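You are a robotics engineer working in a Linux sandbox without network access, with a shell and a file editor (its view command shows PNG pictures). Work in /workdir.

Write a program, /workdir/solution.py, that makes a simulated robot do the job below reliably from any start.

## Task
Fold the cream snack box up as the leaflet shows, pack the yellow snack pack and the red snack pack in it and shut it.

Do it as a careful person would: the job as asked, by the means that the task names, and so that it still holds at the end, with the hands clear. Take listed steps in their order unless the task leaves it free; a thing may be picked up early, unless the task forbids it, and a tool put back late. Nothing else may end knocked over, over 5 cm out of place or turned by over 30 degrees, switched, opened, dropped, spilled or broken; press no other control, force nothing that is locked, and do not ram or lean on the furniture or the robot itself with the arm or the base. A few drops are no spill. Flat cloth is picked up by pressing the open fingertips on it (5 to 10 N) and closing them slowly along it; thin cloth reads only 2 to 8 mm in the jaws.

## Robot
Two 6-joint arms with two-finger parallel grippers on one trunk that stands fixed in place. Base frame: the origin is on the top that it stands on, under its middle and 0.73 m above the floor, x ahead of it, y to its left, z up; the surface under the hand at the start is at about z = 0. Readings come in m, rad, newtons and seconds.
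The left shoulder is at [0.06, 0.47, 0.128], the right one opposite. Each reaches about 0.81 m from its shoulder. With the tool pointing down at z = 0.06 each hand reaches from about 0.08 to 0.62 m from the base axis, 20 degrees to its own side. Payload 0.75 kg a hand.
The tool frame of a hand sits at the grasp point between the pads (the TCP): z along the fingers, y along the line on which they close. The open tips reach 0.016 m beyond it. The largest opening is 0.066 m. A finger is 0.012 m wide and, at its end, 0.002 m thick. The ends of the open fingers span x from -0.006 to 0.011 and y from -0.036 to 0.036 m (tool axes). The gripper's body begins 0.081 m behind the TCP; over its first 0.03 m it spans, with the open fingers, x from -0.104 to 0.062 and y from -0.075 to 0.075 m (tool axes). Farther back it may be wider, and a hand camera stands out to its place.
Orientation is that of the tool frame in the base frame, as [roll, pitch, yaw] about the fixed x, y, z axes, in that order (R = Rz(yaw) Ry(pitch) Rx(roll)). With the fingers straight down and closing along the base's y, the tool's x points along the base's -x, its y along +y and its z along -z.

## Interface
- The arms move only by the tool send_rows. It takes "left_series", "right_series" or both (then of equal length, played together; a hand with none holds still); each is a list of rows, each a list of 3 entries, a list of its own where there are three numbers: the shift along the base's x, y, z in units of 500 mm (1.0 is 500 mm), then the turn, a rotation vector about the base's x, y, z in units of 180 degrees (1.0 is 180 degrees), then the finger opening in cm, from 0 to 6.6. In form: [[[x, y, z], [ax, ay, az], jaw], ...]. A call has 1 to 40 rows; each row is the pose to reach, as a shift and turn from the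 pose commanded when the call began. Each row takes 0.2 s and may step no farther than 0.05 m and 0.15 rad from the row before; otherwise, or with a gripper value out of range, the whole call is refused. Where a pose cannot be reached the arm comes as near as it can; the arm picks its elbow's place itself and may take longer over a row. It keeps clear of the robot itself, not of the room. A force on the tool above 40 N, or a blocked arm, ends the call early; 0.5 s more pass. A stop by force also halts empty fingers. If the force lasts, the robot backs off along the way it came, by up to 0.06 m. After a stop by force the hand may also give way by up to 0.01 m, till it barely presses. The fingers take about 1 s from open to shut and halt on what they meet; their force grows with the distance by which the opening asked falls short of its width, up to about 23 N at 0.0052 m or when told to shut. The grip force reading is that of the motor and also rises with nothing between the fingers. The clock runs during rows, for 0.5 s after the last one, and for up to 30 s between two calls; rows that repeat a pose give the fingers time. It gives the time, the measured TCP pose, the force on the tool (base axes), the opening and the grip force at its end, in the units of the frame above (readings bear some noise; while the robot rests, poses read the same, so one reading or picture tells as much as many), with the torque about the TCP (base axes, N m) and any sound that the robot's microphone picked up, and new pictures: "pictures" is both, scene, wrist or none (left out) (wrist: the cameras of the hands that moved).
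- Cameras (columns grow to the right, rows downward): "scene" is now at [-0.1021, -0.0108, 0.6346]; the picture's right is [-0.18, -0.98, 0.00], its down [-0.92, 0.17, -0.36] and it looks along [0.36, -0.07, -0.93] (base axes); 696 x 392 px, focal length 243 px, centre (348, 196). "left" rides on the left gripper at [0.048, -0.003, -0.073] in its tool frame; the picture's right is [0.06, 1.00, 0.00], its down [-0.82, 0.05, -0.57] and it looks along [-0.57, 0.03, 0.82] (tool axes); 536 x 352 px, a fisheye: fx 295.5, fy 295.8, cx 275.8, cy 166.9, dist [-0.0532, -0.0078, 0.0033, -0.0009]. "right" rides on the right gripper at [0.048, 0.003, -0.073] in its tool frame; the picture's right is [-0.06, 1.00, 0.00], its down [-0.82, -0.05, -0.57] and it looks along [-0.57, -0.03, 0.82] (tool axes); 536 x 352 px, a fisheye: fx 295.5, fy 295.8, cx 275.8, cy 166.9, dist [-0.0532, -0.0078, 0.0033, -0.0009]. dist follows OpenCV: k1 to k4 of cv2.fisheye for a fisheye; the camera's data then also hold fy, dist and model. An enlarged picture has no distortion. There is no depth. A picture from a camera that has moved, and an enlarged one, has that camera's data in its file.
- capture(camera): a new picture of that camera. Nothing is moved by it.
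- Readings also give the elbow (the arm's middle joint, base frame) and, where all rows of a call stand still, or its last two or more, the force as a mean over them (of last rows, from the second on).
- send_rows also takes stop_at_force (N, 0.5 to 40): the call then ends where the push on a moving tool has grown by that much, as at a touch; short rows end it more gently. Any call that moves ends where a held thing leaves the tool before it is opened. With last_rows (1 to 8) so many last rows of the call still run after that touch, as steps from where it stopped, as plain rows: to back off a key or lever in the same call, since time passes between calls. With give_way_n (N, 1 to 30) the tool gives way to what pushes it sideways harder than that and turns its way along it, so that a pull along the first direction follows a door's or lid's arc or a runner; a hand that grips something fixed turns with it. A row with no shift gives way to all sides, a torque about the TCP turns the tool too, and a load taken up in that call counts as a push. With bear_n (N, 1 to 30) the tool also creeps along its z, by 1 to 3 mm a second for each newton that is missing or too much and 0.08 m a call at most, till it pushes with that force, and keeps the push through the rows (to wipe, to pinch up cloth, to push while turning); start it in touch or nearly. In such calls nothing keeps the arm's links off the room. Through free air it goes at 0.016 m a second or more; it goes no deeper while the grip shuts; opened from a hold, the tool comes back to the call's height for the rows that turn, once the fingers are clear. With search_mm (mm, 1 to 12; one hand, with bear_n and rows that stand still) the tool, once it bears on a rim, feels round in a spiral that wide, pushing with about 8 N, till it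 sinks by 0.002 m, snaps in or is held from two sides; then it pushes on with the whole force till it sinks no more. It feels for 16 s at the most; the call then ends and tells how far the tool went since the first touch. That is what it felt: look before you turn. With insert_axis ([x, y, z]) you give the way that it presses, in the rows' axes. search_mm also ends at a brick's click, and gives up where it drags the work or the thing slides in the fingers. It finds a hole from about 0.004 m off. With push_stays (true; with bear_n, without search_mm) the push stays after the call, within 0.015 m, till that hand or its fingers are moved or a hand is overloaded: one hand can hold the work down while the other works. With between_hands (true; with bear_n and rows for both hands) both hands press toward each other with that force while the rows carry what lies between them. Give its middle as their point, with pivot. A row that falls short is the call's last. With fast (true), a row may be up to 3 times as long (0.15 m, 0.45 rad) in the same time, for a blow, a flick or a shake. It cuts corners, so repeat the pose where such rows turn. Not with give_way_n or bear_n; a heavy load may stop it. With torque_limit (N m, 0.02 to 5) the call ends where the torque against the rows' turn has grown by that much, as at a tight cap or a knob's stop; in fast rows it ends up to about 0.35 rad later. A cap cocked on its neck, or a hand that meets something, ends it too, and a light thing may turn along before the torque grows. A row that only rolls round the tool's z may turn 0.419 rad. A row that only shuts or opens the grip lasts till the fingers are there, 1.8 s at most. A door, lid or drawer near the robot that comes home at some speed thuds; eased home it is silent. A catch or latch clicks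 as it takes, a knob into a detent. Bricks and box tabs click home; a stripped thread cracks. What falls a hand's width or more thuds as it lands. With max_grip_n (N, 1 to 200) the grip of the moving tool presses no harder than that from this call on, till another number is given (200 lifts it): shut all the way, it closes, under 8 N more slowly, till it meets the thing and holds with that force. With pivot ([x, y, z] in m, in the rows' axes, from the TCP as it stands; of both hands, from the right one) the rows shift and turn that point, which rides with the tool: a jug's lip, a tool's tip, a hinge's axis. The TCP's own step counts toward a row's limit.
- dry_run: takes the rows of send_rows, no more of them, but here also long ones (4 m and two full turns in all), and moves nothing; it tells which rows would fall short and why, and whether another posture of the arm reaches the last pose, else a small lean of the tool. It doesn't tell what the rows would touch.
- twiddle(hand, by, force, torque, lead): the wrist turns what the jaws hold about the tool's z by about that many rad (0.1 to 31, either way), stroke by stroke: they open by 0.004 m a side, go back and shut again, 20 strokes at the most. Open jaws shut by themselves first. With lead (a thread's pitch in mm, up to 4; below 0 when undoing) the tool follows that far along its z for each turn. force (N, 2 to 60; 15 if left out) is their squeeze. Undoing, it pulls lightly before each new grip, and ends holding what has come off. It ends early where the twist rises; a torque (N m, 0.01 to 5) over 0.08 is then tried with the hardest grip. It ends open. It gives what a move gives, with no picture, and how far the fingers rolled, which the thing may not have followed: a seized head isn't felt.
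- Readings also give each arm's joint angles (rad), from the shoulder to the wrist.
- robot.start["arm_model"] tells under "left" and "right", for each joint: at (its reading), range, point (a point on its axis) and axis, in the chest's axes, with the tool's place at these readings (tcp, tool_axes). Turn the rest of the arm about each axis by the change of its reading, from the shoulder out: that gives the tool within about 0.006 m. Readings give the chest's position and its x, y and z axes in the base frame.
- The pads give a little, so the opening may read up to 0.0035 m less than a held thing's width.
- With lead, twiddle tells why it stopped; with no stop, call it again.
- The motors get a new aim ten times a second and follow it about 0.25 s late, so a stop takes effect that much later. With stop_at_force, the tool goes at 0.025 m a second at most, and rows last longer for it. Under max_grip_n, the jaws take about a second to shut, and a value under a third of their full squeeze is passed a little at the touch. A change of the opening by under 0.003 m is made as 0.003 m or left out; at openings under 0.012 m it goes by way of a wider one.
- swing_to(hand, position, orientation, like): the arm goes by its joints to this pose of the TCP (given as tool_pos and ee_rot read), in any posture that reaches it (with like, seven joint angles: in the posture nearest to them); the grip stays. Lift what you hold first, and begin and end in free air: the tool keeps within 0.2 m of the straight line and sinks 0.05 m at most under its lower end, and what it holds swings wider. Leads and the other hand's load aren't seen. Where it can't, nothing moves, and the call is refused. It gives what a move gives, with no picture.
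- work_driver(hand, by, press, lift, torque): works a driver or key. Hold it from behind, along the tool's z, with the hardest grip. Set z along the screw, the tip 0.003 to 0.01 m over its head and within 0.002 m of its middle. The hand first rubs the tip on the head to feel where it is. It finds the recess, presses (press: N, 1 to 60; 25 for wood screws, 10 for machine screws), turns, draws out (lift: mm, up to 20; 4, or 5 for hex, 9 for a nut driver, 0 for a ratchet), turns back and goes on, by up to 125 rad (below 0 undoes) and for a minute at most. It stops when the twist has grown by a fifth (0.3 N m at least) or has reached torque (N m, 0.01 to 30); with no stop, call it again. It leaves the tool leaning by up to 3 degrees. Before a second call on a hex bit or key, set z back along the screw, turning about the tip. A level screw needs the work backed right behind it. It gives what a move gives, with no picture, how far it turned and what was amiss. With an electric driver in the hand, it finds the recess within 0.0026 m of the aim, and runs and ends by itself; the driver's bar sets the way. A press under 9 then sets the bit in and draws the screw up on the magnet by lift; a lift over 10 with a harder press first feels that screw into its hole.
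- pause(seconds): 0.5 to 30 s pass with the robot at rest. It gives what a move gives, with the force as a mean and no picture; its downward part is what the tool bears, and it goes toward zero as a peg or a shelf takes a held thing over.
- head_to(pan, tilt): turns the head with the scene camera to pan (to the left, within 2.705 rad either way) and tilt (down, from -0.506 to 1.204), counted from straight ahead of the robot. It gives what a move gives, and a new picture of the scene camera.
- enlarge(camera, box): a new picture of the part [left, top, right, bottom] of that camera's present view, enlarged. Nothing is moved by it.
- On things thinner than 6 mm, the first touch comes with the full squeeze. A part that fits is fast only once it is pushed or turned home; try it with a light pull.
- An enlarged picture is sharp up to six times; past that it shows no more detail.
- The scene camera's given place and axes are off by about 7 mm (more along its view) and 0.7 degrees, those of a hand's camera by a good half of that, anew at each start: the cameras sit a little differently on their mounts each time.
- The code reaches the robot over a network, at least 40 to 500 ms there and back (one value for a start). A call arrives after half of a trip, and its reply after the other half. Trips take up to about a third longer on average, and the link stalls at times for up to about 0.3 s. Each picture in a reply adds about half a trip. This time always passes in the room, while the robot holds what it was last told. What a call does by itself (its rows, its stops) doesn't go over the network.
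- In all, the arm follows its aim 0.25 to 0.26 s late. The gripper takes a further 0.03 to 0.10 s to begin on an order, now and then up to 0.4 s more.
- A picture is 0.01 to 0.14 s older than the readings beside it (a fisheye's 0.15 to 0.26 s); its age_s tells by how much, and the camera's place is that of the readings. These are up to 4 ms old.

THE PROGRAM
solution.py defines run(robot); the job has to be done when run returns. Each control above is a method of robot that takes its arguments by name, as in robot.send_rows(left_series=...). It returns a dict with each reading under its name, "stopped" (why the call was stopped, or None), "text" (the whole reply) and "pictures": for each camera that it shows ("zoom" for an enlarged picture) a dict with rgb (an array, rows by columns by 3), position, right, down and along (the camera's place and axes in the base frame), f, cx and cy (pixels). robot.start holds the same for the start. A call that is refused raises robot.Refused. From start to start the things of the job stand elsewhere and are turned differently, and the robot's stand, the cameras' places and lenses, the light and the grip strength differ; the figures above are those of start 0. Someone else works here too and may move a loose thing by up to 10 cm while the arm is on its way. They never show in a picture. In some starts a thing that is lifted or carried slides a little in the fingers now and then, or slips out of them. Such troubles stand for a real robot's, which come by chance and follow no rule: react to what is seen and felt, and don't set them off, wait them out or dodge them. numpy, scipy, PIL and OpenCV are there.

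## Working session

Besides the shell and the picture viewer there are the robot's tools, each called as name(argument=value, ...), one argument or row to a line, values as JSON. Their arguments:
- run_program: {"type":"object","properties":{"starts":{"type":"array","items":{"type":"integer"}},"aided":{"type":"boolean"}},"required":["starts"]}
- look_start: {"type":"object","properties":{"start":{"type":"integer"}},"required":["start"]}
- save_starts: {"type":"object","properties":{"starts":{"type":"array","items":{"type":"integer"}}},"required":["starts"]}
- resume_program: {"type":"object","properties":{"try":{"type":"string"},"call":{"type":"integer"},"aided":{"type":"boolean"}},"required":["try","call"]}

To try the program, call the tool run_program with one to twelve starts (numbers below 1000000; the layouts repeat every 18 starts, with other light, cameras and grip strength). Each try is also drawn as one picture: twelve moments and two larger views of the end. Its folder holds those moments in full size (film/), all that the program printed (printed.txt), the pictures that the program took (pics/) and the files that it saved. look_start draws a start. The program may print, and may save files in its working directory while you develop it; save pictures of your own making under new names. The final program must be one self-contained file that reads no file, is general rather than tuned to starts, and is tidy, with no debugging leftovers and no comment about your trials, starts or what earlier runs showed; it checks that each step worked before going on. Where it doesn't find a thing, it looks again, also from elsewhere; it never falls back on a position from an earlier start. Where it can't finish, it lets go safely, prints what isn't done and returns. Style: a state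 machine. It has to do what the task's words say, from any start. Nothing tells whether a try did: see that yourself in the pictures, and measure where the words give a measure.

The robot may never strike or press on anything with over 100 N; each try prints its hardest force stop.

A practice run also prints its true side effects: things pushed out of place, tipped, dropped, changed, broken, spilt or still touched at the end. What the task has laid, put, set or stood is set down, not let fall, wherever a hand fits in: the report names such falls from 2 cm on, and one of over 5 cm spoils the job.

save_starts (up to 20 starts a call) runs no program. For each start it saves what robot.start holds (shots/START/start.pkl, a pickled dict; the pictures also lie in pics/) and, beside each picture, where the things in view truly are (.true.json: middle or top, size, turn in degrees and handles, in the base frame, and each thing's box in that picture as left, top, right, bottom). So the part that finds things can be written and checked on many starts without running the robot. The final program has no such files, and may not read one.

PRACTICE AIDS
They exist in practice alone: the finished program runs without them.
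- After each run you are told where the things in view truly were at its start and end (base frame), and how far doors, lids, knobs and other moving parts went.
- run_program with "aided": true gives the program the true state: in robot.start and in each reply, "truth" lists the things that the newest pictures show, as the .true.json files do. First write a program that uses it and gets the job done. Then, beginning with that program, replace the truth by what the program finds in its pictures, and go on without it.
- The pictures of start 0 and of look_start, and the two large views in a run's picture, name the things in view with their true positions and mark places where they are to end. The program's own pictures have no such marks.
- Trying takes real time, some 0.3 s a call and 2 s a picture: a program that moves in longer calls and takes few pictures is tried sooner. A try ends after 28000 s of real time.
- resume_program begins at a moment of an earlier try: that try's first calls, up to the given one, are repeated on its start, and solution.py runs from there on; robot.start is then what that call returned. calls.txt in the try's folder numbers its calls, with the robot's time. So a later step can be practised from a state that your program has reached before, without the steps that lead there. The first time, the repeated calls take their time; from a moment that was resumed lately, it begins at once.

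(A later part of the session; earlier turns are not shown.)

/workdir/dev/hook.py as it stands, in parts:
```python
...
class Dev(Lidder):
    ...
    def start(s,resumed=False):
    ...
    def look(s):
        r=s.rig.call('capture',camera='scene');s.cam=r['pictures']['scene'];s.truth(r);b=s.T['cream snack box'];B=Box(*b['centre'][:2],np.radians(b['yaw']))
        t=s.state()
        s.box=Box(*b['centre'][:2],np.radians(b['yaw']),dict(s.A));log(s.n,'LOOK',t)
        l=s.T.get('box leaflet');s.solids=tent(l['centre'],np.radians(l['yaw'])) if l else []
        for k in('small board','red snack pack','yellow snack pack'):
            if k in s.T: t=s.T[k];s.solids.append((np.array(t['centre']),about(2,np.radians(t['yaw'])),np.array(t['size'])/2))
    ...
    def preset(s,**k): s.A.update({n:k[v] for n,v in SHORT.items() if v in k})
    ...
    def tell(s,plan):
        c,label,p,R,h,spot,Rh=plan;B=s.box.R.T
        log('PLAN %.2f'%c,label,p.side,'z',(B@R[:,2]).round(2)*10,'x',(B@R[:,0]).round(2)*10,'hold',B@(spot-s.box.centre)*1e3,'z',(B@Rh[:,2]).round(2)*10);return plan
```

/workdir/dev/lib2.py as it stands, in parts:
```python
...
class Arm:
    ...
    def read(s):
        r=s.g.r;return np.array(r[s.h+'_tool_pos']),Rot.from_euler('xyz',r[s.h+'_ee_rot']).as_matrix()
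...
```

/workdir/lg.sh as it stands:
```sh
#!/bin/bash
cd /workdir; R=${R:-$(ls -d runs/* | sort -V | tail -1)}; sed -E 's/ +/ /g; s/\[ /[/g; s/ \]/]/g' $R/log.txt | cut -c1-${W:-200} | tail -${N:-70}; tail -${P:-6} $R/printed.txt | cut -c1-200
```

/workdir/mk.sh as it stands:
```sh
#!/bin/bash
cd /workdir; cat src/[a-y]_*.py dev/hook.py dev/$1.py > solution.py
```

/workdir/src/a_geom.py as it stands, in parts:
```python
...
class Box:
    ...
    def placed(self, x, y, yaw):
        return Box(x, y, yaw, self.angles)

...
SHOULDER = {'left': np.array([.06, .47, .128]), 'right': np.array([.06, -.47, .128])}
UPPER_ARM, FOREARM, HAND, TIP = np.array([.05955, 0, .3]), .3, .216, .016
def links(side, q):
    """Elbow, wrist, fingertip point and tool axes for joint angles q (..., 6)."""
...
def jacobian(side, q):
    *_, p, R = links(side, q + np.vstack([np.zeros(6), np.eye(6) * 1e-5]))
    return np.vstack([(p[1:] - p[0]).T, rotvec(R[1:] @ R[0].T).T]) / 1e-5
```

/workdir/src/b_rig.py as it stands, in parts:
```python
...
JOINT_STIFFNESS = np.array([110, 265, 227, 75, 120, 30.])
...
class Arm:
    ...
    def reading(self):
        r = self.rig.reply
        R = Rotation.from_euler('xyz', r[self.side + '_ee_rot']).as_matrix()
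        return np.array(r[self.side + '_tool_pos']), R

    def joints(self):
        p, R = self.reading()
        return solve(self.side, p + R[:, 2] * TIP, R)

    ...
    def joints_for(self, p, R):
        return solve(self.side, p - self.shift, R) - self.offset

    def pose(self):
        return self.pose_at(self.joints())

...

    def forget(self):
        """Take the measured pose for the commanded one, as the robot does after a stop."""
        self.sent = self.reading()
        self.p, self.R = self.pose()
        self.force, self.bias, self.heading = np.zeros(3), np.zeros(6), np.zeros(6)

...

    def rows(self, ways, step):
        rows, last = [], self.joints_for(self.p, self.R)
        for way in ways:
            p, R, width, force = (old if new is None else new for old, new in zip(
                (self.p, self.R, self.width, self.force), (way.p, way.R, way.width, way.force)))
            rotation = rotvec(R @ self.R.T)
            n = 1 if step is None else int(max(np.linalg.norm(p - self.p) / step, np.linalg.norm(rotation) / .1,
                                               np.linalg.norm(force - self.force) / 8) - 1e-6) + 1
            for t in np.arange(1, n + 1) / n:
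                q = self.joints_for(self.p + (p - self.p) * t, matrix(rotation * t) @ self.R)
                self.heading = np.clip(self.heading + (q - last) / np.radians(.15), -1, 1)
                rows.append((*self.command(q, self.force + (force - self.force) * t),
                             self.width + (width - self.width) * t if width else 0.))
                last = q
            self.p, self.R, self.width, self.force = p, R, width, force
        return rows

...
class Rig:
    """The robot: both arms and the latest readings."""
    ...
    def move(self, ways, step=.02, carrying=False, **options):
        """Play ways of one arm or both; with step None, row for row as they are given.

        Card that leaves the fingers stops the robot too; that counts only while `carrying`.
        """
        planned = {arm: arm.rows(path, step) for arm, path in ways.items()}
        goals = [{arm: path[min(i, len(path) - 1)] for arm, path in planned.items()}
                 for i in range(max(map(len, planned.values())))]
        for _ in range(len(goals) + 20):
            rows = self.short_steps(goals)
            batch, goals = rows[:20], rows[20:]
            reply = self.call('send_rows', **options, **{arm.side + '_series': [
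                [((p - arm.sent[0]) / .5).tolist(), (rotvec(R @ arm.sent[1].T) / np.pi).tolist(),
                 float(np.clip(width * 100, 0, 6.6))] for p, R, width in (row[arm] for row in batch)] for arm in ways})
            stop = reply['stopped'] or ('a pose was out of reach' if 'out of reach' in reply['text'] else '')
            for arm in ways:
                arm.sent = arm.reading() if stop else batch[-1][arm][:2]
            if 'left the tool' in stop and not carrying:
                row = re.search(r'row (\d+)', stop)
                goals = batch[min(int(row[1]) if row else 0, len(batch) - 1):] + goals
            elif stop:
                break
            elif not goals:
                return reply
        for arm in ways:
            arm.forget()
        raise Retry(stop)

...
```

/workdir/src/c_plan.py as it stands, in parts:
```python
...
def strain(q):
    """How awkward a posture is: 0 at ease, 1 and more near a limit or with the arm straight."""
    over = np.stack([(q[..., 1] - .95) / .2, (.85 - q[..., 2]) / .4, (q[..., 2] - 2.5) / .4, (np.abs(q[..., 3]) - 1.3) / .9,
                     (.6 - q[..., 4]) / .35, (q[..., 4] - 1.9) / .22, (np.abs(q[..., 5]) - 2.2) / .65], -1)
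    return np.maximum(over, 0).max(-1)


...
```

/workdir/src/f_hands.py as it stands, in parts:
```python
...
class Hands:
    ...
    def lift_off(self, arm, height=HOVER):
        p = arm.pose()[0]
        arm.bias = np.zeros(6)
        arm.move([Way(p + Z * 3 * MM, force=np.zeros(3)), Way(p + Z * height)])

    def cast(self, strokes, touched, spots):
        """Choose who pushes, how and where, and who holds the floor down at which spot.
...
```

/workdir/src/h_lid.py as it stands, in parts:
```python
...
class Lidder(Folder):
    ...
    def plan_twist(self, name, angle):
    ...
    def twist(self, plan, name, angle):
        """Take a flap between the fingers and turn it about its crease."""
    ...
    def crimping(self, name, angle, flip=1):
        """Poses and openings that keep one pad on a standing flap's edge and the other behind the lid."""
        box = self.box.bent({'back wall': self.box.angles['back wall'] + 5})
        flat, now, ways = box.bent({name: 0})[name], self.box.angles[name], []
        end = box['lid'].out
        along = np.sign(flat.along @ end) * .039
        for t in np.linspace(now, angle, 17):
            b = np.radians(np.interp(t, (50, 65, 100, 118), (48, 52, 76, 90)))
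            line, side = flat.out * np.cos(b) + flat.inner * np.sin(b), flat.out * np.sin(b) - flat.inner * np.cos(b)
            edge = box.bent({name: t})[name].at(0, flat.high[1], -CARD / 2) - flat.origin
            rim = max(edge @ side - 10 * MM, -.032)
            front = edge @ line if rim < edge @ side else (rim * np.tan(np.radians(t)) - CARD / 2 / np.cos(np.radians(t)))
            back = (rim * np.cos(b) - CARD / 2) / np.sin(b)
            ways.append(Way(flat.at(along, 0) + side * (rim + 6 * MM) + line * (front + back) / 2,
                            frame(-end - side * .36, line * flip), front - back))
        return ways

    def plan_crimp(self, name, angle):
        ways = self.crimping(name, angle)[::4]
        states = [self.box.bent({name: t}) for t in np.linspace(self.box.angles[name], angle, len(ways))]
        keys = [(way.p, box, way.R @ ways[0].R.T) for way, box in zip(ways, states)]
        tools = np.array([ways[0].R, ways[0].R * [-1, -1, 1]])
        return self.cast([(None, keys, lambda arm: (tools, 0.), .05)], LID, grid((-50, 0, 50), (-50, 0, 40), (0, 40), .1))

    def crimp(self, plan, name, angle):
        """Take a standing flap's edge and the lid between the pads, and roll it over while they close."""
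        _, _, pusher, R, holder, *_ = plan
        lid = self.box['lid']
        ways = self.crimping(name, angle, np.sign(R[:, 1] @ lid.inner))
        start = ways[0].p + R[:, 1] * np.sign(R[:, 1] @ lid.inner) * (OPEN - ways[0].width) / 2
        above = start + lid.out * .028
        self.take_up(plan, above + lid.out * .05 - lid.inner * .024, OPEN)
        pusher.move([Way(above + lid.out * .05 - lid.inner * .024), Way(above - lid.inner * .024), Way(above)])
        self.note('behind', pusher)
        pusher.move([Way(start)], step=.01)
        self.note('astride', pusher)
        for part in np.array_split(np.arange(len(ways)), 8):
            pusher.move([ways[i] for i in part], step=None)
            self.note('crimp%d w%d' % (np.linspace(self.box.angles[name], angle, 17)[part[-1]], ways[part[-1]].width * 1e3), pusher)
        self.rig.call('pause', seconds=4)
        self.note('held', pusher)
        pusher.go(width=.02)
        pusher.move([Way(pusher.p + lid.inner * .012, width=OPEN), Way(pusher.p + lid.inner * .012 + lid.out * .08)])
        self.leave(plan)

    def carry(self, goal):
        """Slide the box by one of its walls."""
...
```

```bash
cd /workdir; N=50 ./lg.sh
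```

```text
1 LOOK LS90 RS90 LF90 RF90 LB89 RB86 F90 T80 I99 B42 L20 P1.3 LW0.7 RW65 @228,-59,2 -179/0
6 LOOK LS90 RS90 LF90 RF90 LB89 RB86 F90 T80 I99 B42 L20 P1.3 LW0.7 RW65 @228,-59,2 -179/0
PLAN 2.53 None right z [-2.7 -5.6 -7.9] x [7.4 4. -5.4] hold [-0. 40. 3.] z [0.6 2.5 -9.7]
11 behind r [88.3 161.4 184.3] e [-2. -0.2 1.6] F [-0.2 -1.2 0.6] w66 g0 B46 L20 P1.3 RW65 @228,-59,1 -179/0
13 astride r [89. 147.4 160.7] e [-1.3 -1.2 2.8] F [0.9 -0.5 -1.] w66 g0 B46 L22 P1.3 RW65 @228,-59,1 -179/0
15 crimp76 w55 r [82.9 149.4 158.7] e [-0.5 -0.5 1.3] F [-0.1 -0.6 1.1] w56 g0 B45 L22 P1.3 RW65 @228,-59,1 -179/0
!! 17 stopped in row 2 (right hand): the held thing left the tool; the commanded pose is now the measured one
18 crimp88 w51 r [79.1 147.9 160.9] e [0.4 -1.2 3.2] F [0.7 -0. 1.6] w51 g2 B48 L19 P1.3 RW74 @228,-59,2 -179/0
!! 20 stopped in row 2 (right hand): the held thing left the tool; the commanded pose is now the measured one
21 crimp100 w47 r [72.5 147.1 163.2] e [-1.1 -2.1 5.5] F [-0.5 -1.8 1.1] w48 g2 B50 L18 P1.3 RW82 @227,-58,2 -177/0
23 crimp112 w42 r [68.4 147. 163.3] e [-0.5 -3. 6.] F [-0.5 -1.2 1.3] w41 g1 B49 L20 P1.3 RW65 @227,-58,2 -177/0
25 crimp124 w37 r [63.4 148.6 163.2] e [-0.1 -3.2 6.6] F [-1. -1.2 1.] w37 g0 B49 L21 P1.3 RW65 @227,-58,2 -177/0
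27 crimp136 w32 r [62.6 151.2 162.3] e [-0.9 -3.1 6.8] F [1.2 0.6 -0.7] w32 g0 B48 L21 P1.3 RW65 @227,-57,2 -177/0
29 crimp148 w23 r [63.3 154.5 159.6] e [-0.2 -4. 5.8] F [0. 1.3 -0.8] w23 g0 B48 L21 P1.2 RW65 @228,-56,2 -177/0
31 crimp160 w14 r [62.9 159.1 157.8] e [-0.6 -3.4 5.7] F [-0.1 1.1 -0.4] w15 g0 B47 L22 P1.2 RW65 @228,-55,2 -177/0
33 held r [63. 159.9 157.1] e [-0.5 -2.6 5.] F [0.7 1.6 -0.8] w15 g0 B47 L22 P1.2 RW65 @228,-55,2 -177/0
left B43 L22 P1.2 LW0.7 RW65 @228,-55,2 -177/0
45 LOOK B43 L22 P1.2 LW0.7 RW65 @228,-55,2 -177/0
58 LOOK B43 L21 P1.2 LW0.6 RW65 @188,-76,2 147/0
PLAN 0.07 0.04 right z [8.2 -2.4 -5.2] x [5.7 3.6 7.4] hold [0. 0. 3.] z [0.6 2.5 -9.7]
63 taken r [-103.7 177.5 146.5] e [-0.2 1.6 0.5] F [1.9 1.1 0.6] w6 g0 B42 L21 P1.2 LW0.6 @188,-76,1 147/0
65 twist42 r [-101.6 168.2 150.3] e [-1.7 0.5 0.2] F [0.5 -2.4 -0.2] w8 g2 B45 L20 P1.2 LW30 @188,-76,1 147/0
67 twist83 r [-95. 163.8 152.4] e [-3.9 0.2 0.4] F [2.1 -2. 0.9] w7 g3 B45 L20 P1.2 LW71 @188,-76,1 147/0
69 twist125 r [-84.5 165.6 151.7] e [-3. -0.2 0.8] F [1.8 3.2 0.8] w6 g2 B44 L20 P1.2 LW114 @188,-76,1 147/0
TEXT 74 right hand out of reach, approached as far as the arm can: row 5 (row 5: joint 5 at its end (1 is at the shoulder); short by 0.006 m and 0.0 rad)
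  File "solution.py", line 270, in move
    return self.rig.move({self: ways}, **options)
           ~~~~~~~~~~~~~^^^^^^^^^^^^^^^^^^^^^^^^^
  File "solution.py", line 330, in move
    raise Retry(stop)
<run_path>.Retry: a pose was out of reach
```

```bash
cd /workdir; python - <<'E'
s=open('src/h_lid.py').read()
s=s.replace("line * flip), front - back))","line * flip), front - back - np.interp(t, (now, now + 8, 125, 150), (0, .006, .005, 0))))").replace("along = np.sign(flat.along @ end) * .039","along = np.sign(flat.along @ end) * .036").replace("above = start + lid.out * .028","above = start + lid.out * .031")
open('src/h_lid.py','w').write(s)
s=open('src/b_rig.py').read()
a=s.index("    def forget");b=s.index("    def rows")
s=s[:a]+'''    def droop(self, q):
        """By how much the joints sag under the arm's weight, and by how much friction holds them back."""
        elbow, wrist, tip, _ = links(self.side, q)
        elbow, wrist, tip = (np.array([elbow, wrist, tip]) - SHOULDER[self.side]) @ [np.cos(q[0]), np.sin(q[0]), 0]
        return np.radians([[0, 2.55 * wrist, .25 + 1.15 * (tip - elbow), 0, 1.2 * (tip - wrist), 0],
                           [.2, max(.2, 1.55 * wrist - .05), .46, .19, .17, .32]])

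    def aim(self, q):
        *_, p, R = links(self.side, q)
        return p - R[:, 2] * TIP, R

    def halted(self):
        """After a stop the robot aims at the pose that it then measured; the arm has sagged since."""
        q = self.joints()
        sag, friction = self.droop(q)
        self.sent = self.aim(q - np.sign(sag) * np.maximum(np.abs(sag) - friction, 0))

    def forget(self):
        self.halted()
        self.p, self.R = self.pose()
        self.force, self.bias, self.heading = np.zeros(3), np.zeros(6), np.zeros(6)

    def command(self, q, force):
        sag, friction = self.droop(q)
        spring = jacobian(self.side, q)[:3].T @ force / JOINT_STIFFNESS
        return self.aim(q - sag + friction * self.heading + spring + self.bias)

'''+s[b:]
s=s.replace('''                arm.sent = arm.reading() if stop else batch[-1][arm][:2]
''','''                arm.sent = batch[-1][arm][:2]
                if stop:
                    arm.halted()
''')
open('src/b_rig.py','w').write(s)
E
cat > dev/e33.py <<'E'
def run(robot):
    f=Dev(Rig(robot));f.preset(LS=90,RS=90,LF=90,RF=90,LB=88,RB=86,F=90,T=80,I=99,B=42,L=21,RW=65);f.start(True)
    f.HIDE='LB RB LF RF LS RS F T I'.split();f.PARTS=3;f.ZY=130
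    name='right lid wing';f.crimp(f.tell(f.plan_crimp(name,160)),name,160);f.look()
    f.carry(f.box.placed(.19,-.06,np.radians(150)));f.look()
    name='left lid wing';p=f.tell(f.plan_twist(name,125))
    f.twist(p,name,125);f.look()
    f.crimp(f.tell(f.plan_crimp(name,160)),name,160);f.look()
E
python - <<'E'
s=open('/workdir/src/f_hands.py').read()
s=s.replace('''        p = arm.pose()[0]
        arm.bias = np.zeros(6)
''','''        p = arm.pose()[0]
        while height > .01 and strain(arm.joints_for(p + Z * height, arm.R)) > .9:
            height -= .01
        arm.bias = np.zeros(6)
''')
open('/workdir/src/f_hands.py','w').write(s)
E
./mk.sh e33
```

```text
(no output)
```

resume_program(
  try="058_start6",
  call=616,
  aided=true,
)

```text
start 6: the program ran to its end; ended at 1311 s after 117 calls; force stops 0; side effects: none; picture: runs/062_start6/film.png
truly, at the start (base frame, m): cream snack box middle [0.135, -0.14, 0.002], turned -180.0 degrees; yellow snack pack middle [0.164, 0.227, 0.02], turned -94.0 degrees; cream snack box inside top [0.135, -0.142, 0.003], turned -180.0 degrees; red snack pack middle [0.16, 0.133, 0.02], turned -90.0 degrees; box leaflet middle [0.461, -0.215, 0.133], turned -86.0 degrees; cream snack box left side middle [0.255, -0.139, 0.002], turned to 0.0 degrees (shut 90.0, open 0.0); cream snack box left back ear middle [0.255, -0.251, 0.002], turned to 0.0 degrees (shut 90.0, open 0.0); cream snack box left front ear middle [0.254, -0.027, 0.002], turned to -0.0 degrees (shut 90.0, open 0.0); small board middle [0.162, 0.18, 0.005], turned -92.0 degrees; cream snack box back wall middle [0.135, -0.252, 0.002], turned to -0.0 degrees (shut 90.0, open 0.0); cream snack box front wall middle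 [0.135, -0.028, 0.002], turned to -0.0 degrees (shut 90.0, open 0.0); cream snack box inner wall middle [0.134, 0.03, 0.002], turned to -0.0 degrees (shut 90.0, open 0.0); cream snack box left lid wing middle [0.245, -0.362, 0.002], turned to 0.0 degrees (shut 90.0, open 0.0); cream snack box wall top middle [0.135, 0.001, 0.002], turned to -0.0 degrees (shut 90.0, open 0.0); cream snack box lid middle [0.136, -0.359, 0.002], turned to 0.0 degrees (shut 90.0, open 0.0); cream snack box right side middle [0.015, -0.14, 0.002], turned to 0.0 degrees (shut 90.0, open 0.0)
truly, at the end (base frame, m): cream snack box middle [0.178, -0.054, 0.002], turned 149.0 degrees; yellow snack pack middle [0.164, 0.227, 0.02], turned -94.0 degrees; cream snack box inside top [0.177, -0.055, 0.003], turned 149.0 degrees; red snack pack middle [0.16, 0.133, 0.02], turned -90.0 degrees; box leaflet middle [0.461, -0.215, 0.133], turned -86.0 degrees; cream snack box left lid wing middle [0.186, -0.231, 0.119], turned to 67.4 degrees (shut 90.0, open 0.0); cream snack box lid flap middle [0.071, -0.234, 0.199], turned to 1.1 degrees (shut 90.0, open 0.0)
truly, parts that move: cream snack box left side turns from 90 (shut) to 0 (open) degrees: 0 at the start, 0 to 89.5 on the way, 89.5 at the end; cream snack box left back ear turns from 90 (shut) to 0 (open) degrees: 0 at the start, 0 to 88.6 on the way, 88.5 at the end; cream snack box left front ear turns from 90 (shut) to 0 (open) degrees: -0 at the start, -0 to 89.6 on the way, 89.6 at the end; cream snack box back wall turns from 90 (shut) to 0 (open) degrees: -0 at the start, -0 to 45.9 on the way, 41.3 at the end; cream snack box front wall turns from 90 (shut) to 0 (open) degrees: -0 at the start, -0 to 89.7 on the way, 89.5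 at the end; cream snack box inner wall turns from 90 (shut) to 0 (open) degrees: -0 at the start, -0 to 100.7 on the way, 99.5 at the end; cream snack box left lid wing turns from 90 (shut) to 0 (open) degrees: 0 at the start, 0 to 114.5 on the way, 67.4 at the end; cream snack box wall top turns from 90 (shut) to 0 (open) degrees: -0 at the start, -0 to 79.8 on the way, 79.5 at the end
```

```bash
cd /workdir; N=50 ./lg.sh
```

```text
1 LOOK LS90 RS90 LF90 RF90 LB89 RB86 F90 T80 I99 B42 L20 P1.3 LW0.7 RW65 @228,-59,2 -179/0
6 LOOK LS90 RS90 LF90 RF90 LB89 RB86 F90 T80 I99 B42 L20 P1.3 LW0.7 RW65 @228,-59,2 -179/0
PLAN 3.60 None right z [-2.7 -5.6 -7.9] x [7.4 4. -5.4] hold [-0. 40. 3.] z [0.6 2.5 -9.7]
11 behind r [88.4 161. 184.4] e [-1.8 -0.9 1.8] F [0.1 -1.2 1.2] w66 g0 B46 L20 P1.3 RW65 @228,-59,1 -179/0
13 astride r [89.2 147.4 157.3] e [-1. -0. 2.2] F [0.6 -0.6 -1.] w66 g0 B45 L22 P1.3 RW65 @228,-59,1 -179/0
15 crimp76 w49 r [85.8 147.4 156.] e [2.3 -1.3 1.4] F [-2.3 -0.4 1.4] w51 g7 B45 L24 P1.3 RW76 @228,-59,1 -179/0
17 crimp88 w46 r [81.7 147.1 156.3] e [3. -0.9 1.4] F [-4.3 -2.9 -0.6] w48 g11 B45 L23 P1.3 RW86 @229,-59,1 -178/0
19 crimp100 w42 r [77.4 147.1 156.] e [3.8 -0.9 1.1] F [-2.3 -2.1 0.8] w45 g12 B45 L24 P1.3 RW96 @229,-59,1 -178/0
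21 crimp112 w37 r [73.4 147.1 156.] e [4.5 -1.8 1.4] F [-4.1 0.3 1.1] w42 g20 B45 L24 P1.3 RW106 @229,-59,1 -178/0
23 crimp124 w32 r [71.3 148.2 155.4] e [7.8 -2.4 1.6] F [-7.9 -3.6 -4.1] w42 g19 B44 L25 P1.3 RW110 @229,-59,1 -178/0
25 crimp136 w29 r [70.7 149.3 154.8] e [7.2 -3.9 2.] F [-4.4 2.4 -0.7] w41 g19 B43 L25 P1.3 RW111 @229,-58,1 -178/0
27 crimp148 w22 r [69.2 153.3 153.3] e [5.7 -4. 2.3] F [-5. 2.3 -0.2] w41 g22 B41 L26 P1.3 RW112 @229,-59,1 -178/0
29 crimp160 w14 r [68.4 156.5 151.2] e [4.9 -4.8 1.8] F [-2.8 3.4 -0.1] w41 g22 B39 L28 P1.3 RW112 @229,-59,1 -178/0
31 held r [67.6 157.3 150.8] e [4.1 -3.9 1.4] F [-1.6 2.9 -1.6] w41 g22 B38 L29 P1.2 RW113 @230,-59,1 -178/0
left B42 L22 P1.2 RW66 @230,-59,2 -178/0
43 LOOK B42 L22 P1.2 LW0.6 RW66 @230,-59,2 -178/0
56 LOOK B42 L21 P1.2 LW0.6 RW66 @190,-58,2 150/0
PLAN 0.07 0.04 right z [8.2 -2.5 -5.2] x [5.7 3.8 7.3] hold [0. 0. 3.] z [0.7 2.5 -9.7]
61 taken r [-103. 179.8 144.7] e [0.5 0.5 0.7] F [1.2 1.4 0.2] w5 g0 B42 L21 P1.2 LW0.6 @190,-58,1 150/0
63 twist42 r [-102. 171.8 148.7] e [-2.1 0.7 0.6] F [0.4 -2.1 1.2] w7 g5 B43 L20 P1.2 LW29 @190,-58,1 150/0
65 twist83 r [-93.6 166.3 151.1] e [-2.5 -0.8 0.9] F [1. -1.6 -0.5] w7 g4 B43 L20 P1.2 LW71 @190,-58,1 150/0
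!! 67 stopped in row 7 (right hand): the held thing left the tool; the commanded pose is now the measured one
68 twist125 r [-80.4 169. 150.9] e [1. -0.2 1.8] F [-0.3 2.9 -0.3] w7 g3 B43 L20 P1.2 LW113 @189,-58,2 149/0
left B42 L20 P1.2 LW64 @180,-54,2 150/0
81 LOOK B42 L20 P1.2 LW64 RW66 @180,-54,2 150/0
PLAN 3.62 None right z [2.7 -5.7 -7.8] x [7.4 -4. 5.4] hold [-0. 40. 3.] z [-0.5 2.5 -9.7]
86 behind r [-91.2 165.6 182.6] e [0.1 1.4 0.7] F [0.4 -1.9 1.5] w66 g0 B46 L20 P1.2 LW64 @180,-54,1 150/0
88 astride r [-92.2 148.9 156.8] e [-1. -0.5 2.3] F [0.1 0. -0.6] w66 g0 B46 L22 P1.2 LW64 @180,-54,1 150/0
90 crimp75 w49 r [-87.3 149.4 155.5] e [-3.3 -1.2 1.5] F [1.9 -1.1 0.2] w54 g14 B45 L23 P1.2 LW75 @180,-54,1 150/0
92 crimp87 w46 r [-83.4 149.2 155.7] e [-4.3 -0.6 1.3] F [1.6 -1.3 0.8] w50 g13 B45 L23 P1.2 LW87 @180,-54,1 150/0
94 crimp99 w42 r [-79.8 149.3 155.6] e [-5.8 -0.4 1.2] F [4.1 -2.4 -1.4] w46 g21 B44 L24 P1.2 LW96 @180,-54,1 150/0
96 crimp111 w37 r [-75.1 149.9 154.7] e [-5.9 -0.7 0.7] F [2.5 -1.7 -0.3] w42 g22 B43 L25 P1.2 LW107 @179,-54,1 150/0
98 crimp123 w32 r [-73.5 151.3 153.5] e [-10. -1. 0.2] F [7.2 0.6 -2.2] w41 g19 B41 L27 P1.2 LW112 @179,-54,1 150/0
100 crimp135 w29 r [-72.8 152.3 153.2] e [-9.3 -2.5 1.] F [5.4 2.9 -0.9] w41 g19 B41 L27 P1.2 LW112 @179,-54,1 150/0
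102 crimp147 w22 r [-70.9 157.3 151.9] e [-7.4 -1.7 1.6] F [4.1 3.4 -0.8] w40 g22 B40 L27 P1.2 LW114 @179,-54,1 149/0
104 crimp160 w14 r [-70.1 160. 150.7] e [-6.6 -2.9 2.] F [3.4 3.3 0.] w40 g22 B39 L27 P1.2 LW114 @179,-54,1 149/0
106 held r [-68.8 160.6 150.7] e [-5.3 -2.3 2.] F [2.5 3.1 -0.8] w40 g22 B38 L27 P1.2 LW114 @178,-54,1 149/0
left B41 L21 P1.1 RW66 @178,-54,2 149/0
117 LOOK B41 L21 P1.1 LW67 RW66 @178,-54,2 149/0
```

```bash
cd /workdir && ls && wc -l src/*.py dev/*.py && cat src/a_geom.py
```

```text
dev
geo.py
last.sh
lg.sh
mk.sh
ortho.py
pics
runs
sheet.py
shots
solution.py
src
start0
   187 src/a_geom.py
   168 src/b_rig.py
   130 src/c_plan.py
   148 src/f_hands.py
   249 src/g_fold.py
   126 src/h_lid.py
    25 dev/e1.py
    28 dev/e10.py
    45 dev/e11.py
    15 dev/e12.py
    31 dev/e13.py
    19 dev/e14.py
     8 dev/e15.py
    29 dev/e16.py
    24 dev/e17.py
    14 dev/e18.py
    13 dev/e19.py
    20 dev/e2.py
     7 dev/e20.py
    11 dev/e21.py
     7 dev/e22.py
     4 dev/e23.py
    15 dev/e24.py
    11 dev/e25.py
    14 dev/e26.py
    19 dev/e27.py
    26 dev/e28.py
    27 dev/e29.py
    31 dev/e3.py
     8 dev/e30.py
     7 dev/e31.py
     6 dev/e32.py
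     8 dev/e33.py
    32 dev/e4.py
    22 dev/e5.py
    26 dev/e6.py
    21 dev/e7.py
    39 dev/e8.py
    17 dev/e9.py
    64 dev/hook.py
    13 dev/kin.py
    23 dev/lay.py
   106 dev/lib0.py
    57 dev/lib1.py
   132 dev/lib2.py
    11 dev/o1.py
     5 dev/off.py
    20 dev/t1.py
    25 dev/t2.py
    38 dev/t3.py
    13 dev/t4.py
     9 dev/t5.py
    28 dev/t6.py
    24 dev/t7.py
    26 dev/t8.py
    15 dev/t9.py
    64 dev/vis0.py
  2310 total
"""Fold the cream snack box, pack the two snack packs in it and shut it.

One hand holds the box down while the other bends each crease past its place, so that it
springs back to it. The head camera tells where the box is and how far each panel stands.
Lengths are in metres and angles in degrees, but for joints and poses (radians).
"""
import itertools
import re

import cv2
import numpy as np
from scipy.optimize import least_squares
from scipy.spatial.transform import Rotation

MM = 0.001
X, Y, Z = np.eye(3)


class Retry(Exception):
    """A step went otherwise than planned: let go, look again and start it anew."""


class GiveUp(Exception):
    """The job cannot be finished."""


# ---------------------------------------------------------------- geometry

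def unit(v):
    v = np.asarray(v, float)
    return v / np.linalg.norm(v, axis=-1, keepdims=True)


def turn(axis, degrees):
    return Rotation.from_rotvec(unit(axis) * np.radians(degrees)).as_matrix()


def about(i, angle):
    """Rotation matrices about base axis i for an array of angles (rad)."""
    angle = np.asarray(angle, float)
    R = np.zeros(angle.shape + (3, 3))
    j, k = (i + 1) % 3, (i + 2) % 3
    R[..., i, i] = 1
    R[..., j, j] = R[..., k, k] = np.cos(angle)
    R[..., k, j] = np.sin(angle)
    R[..., j, k] = -np.sin(angle)
    return R


def frame(z, y):
    z = unit(z)
    y = unit(y - z * (y @ z))
    return np.column_stack([np.cross(y, z), y, z])


def rotvec(R):
    return Rotation.from_matrix(R).as_rotvec()


def matrix(v):
    return Rotation.from_rotvec(v).as_matrix()


def wrap(angle):
    return (angle + np.pi) % (2 * np.pi) - np.pi


# ---------------------------------------------------------------- the box
# Card coordinates (mm) of the flat blank: x across, y towards the lid, z = 0 on the table.
# Each panel: parent, a point of its crease, its outward direction, its outline.

def half(points):
    return points + [(-x, y) for x, y in points[::-1]]


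PANELS = {
    'floor': (None, (0, 0), (0, 1), half([(94, -86.6), (94, 86.6)])),
    'front wall': ('floor', (0, -86.6), (0, -1), half([(94, -86.6), (95.4, -91.6), (95.4, -137.6)])),
    'wall top': ('front wall', (0, -137.6), (0, -1), half([(91.1, -137.6), (91.1, -144.4)])),
    'inner wall': ('wall top', (0, -144.4), (0, -1), half(
        [(91.1, -144.4), (88.2, -191.8), (70.5, -191.8), (68.5, -194.8), (35.5, -194.8), (33.5, -191.8)])),
    'back wall': ('floor', (0, 86.6), (0, 1), half([(94, 86.6), (94, 137.6)])),
    'lid': ('back wall', (0, 137.6), (0, 1), half([(89.5, 137.6), (89.5, 300.8)])),
    'lid flap': ('lid', (0, 300.8), (0, 1), half([(84.5, 300.8), (73, 343.3)])),
}
SIDES = {'left': -1, 'right': 1}
for _name, _s in SIDES.items():
    PANELS[f'{_name} side'] = ('floor', (94 * _s, 0), (_s, 0),
                               [(94 * _s, -83.3), (145 * _s, -83.3), (145 * _s, 83.3), (94 * _s, 83.3)])
    for _end, _e in (('front', -1), ('back', 1)):
        PANELS[f'{_name} {_end} ear'] = (f'{_name} side', (120 * _s, 83.3 * _e), (0, _e), [
            (x * _s, y * _e) for x, y in ((97, 83.3), (97, 141.7), (133, 141.7), (143, 122), (143, 83.3))])
    PANELS[f'{_name} lid wing'] = ('lid', (89.5 * _s, 219), (_s, 0), [(x * _s, y) for x, y in (
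        (89.5, 144), (98, 145.5), (106, 150.5), (115, 159.5), (124, 173), (132.4, 191), (132.4, 278), (89.5, 294))])
CARD = 3 * MM


class Panel:
    """A panel in space. Its axes: along the crease, away from it, and out of its inner face."""

    def __init__(self, name, R, t):
        _, point, outward, outline = PANELS[name]
        point, outward = np.r_[point, 1.5] * MM, np.r_[outward, 0.]
        axes = np.column_stack([np.cross(outward, Z), outward, Z])
        self.origin, self.axes = R @ point + t, R @ axes
        self.along, self.out, self.inner = self.axes.T
        self.outline = (np.array(outline) * MM - point[:2]) @ axes[:2, :2]
        self.low, self.high = self.outline.min(0), self.outline.max(0)

    def at(self, along, out, inner=0.):
        return self.origin + self.axes @ [along, out, inner]


class Box:
    """The box's place on the table and the angle of each crease."""

    def __init__(self, x, y, yaw, angles=None):
        self.centre, self.yaw, self.R = np.array([x, y, 0.]), yaw, about(2, yaw)
        self.angles = {name: 0. for name in PANELS} | (angles or {})
        self._moves = {'floor': (self.R, self.centre)}

    def bent(self, angles):
        return Box(*self.centre[:2], self.yaw, self.angles | angles)

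    def placed(self, x, y, yaw):
        return Box(x, y, yaw, self.angles)

    def at(self, x, y, z=0.):
        """The point with these coordinates (mm) over the floor."""
        return self.centre + self.R @ [x, y, z] * MM

    def move(self, name):
        """Rotation and shift that take the panel from the flat blank to its place."""
        if name not in self._moves:
            parent, point, outward, _ = PANELS[name]
            R, t = self.move(parent)
            point = np.r_[point, 1.5] * MM
            Q = about(0, np.radians(self.angles[name]) * outward[1]) if outward[1] \
                else about(1, -np.radians(self.angles[name]) * outward[0])
            self._moves[name] = R @ Q, t + R @ (point - Q @ point)
        return self._moves[name]

    def __getitem__(self, name):
        return Panel(name, *self.move(name))

    def solids(self, names=PANELS):
        panels = [self[name] for name in names]
        return [(p.at(*(p.low + p.high) / 2), p.axes, np.r_[p.high - p.low, CARD] / 2) for p in panels]

    def corners(self, names=PANELS):
        panels = [self[name] for name in names]
        return np.vstack([p.origin + p.outline @ p.axes[:, :2].T for p in panels])


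# ---------------------------------------------------------------- arm kinematics
# The pose of a hand is that of the point between its fingertips.

SHOULDER = {'left': np.array([.06, .47, .128]), 'right': np.array([.06, -.47, .128])}
UPPER_ARM, FOREARM, HAND, TIP = np.array([.05955, 0, .3]), .3, .216, .016


def links(side, q):
    """Elbow, wrist, fingertip point and tool axes for joint angles q (..., 6)."""
    R = about(2, q[..., 0]) @ about(1, q[..., 1])
    elbow = SHOULDER[side] + R @ UPPER_ARM
    R = R @ about(1, q[..., 2])
    wrist = elbow + R[..., 2] * FOREARM
    R = R @ about(2, q[..., 3]) @ about(1, q[..., 4]) @ about(2, q[..., 5])
    return elbow, wrist, wrist + R[..., 2] * HAND, R


def solve(side, p, R):
    """Joint angles, elbow up, for these poses; out of reach, the arm comes out straight."""
    w = p - R[..., 2] * HAND - SHOULDER[side]
    length, bend = np.linalg.norm(UPPER_ARM), np.arctan2(UPPER_ARM[0], UPPER_ARM[2])
    e = np.arccos(np.clip(((w * w).sum(-1) - length ** 2 - FOREARM ** 2) / (2 * length * FOREARM), -1, 1))
    waist = np.arctan2(w[..., 1], w[..., 0])
    shoulder = (np.arctan2(np.hypot(w[..., 0], w[..., 1]), w[..., 2]) - bend
                - np.arctan2(FOREARM * np.sin(e), length + FOREARM * np.cos(e)))
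    M = np.swapaxes(about(2, waist) @ about(1, shoulder + e + bend), -1, -2) @ R
    return np.stack([waist, shoulder, e + bend, np.arctan2(M[..., 1, 2], M[..., 0, 2]),
                     np.arccos(np.clip(M[..., 2, 2], -1, 1)), np.arctan2(M[..., 2, 1], -M[..., 2, 0])], -1)


def jacobian(side, q):
    *_, p, R = links(side, q + np.vstack([np.zeros(6), np.eye(6) * 1e-5]))
    return np.vstack([(p[1:] - p[0]).T, rotvec(R[1:] @ R[0].T).T]) / 1e-5
```

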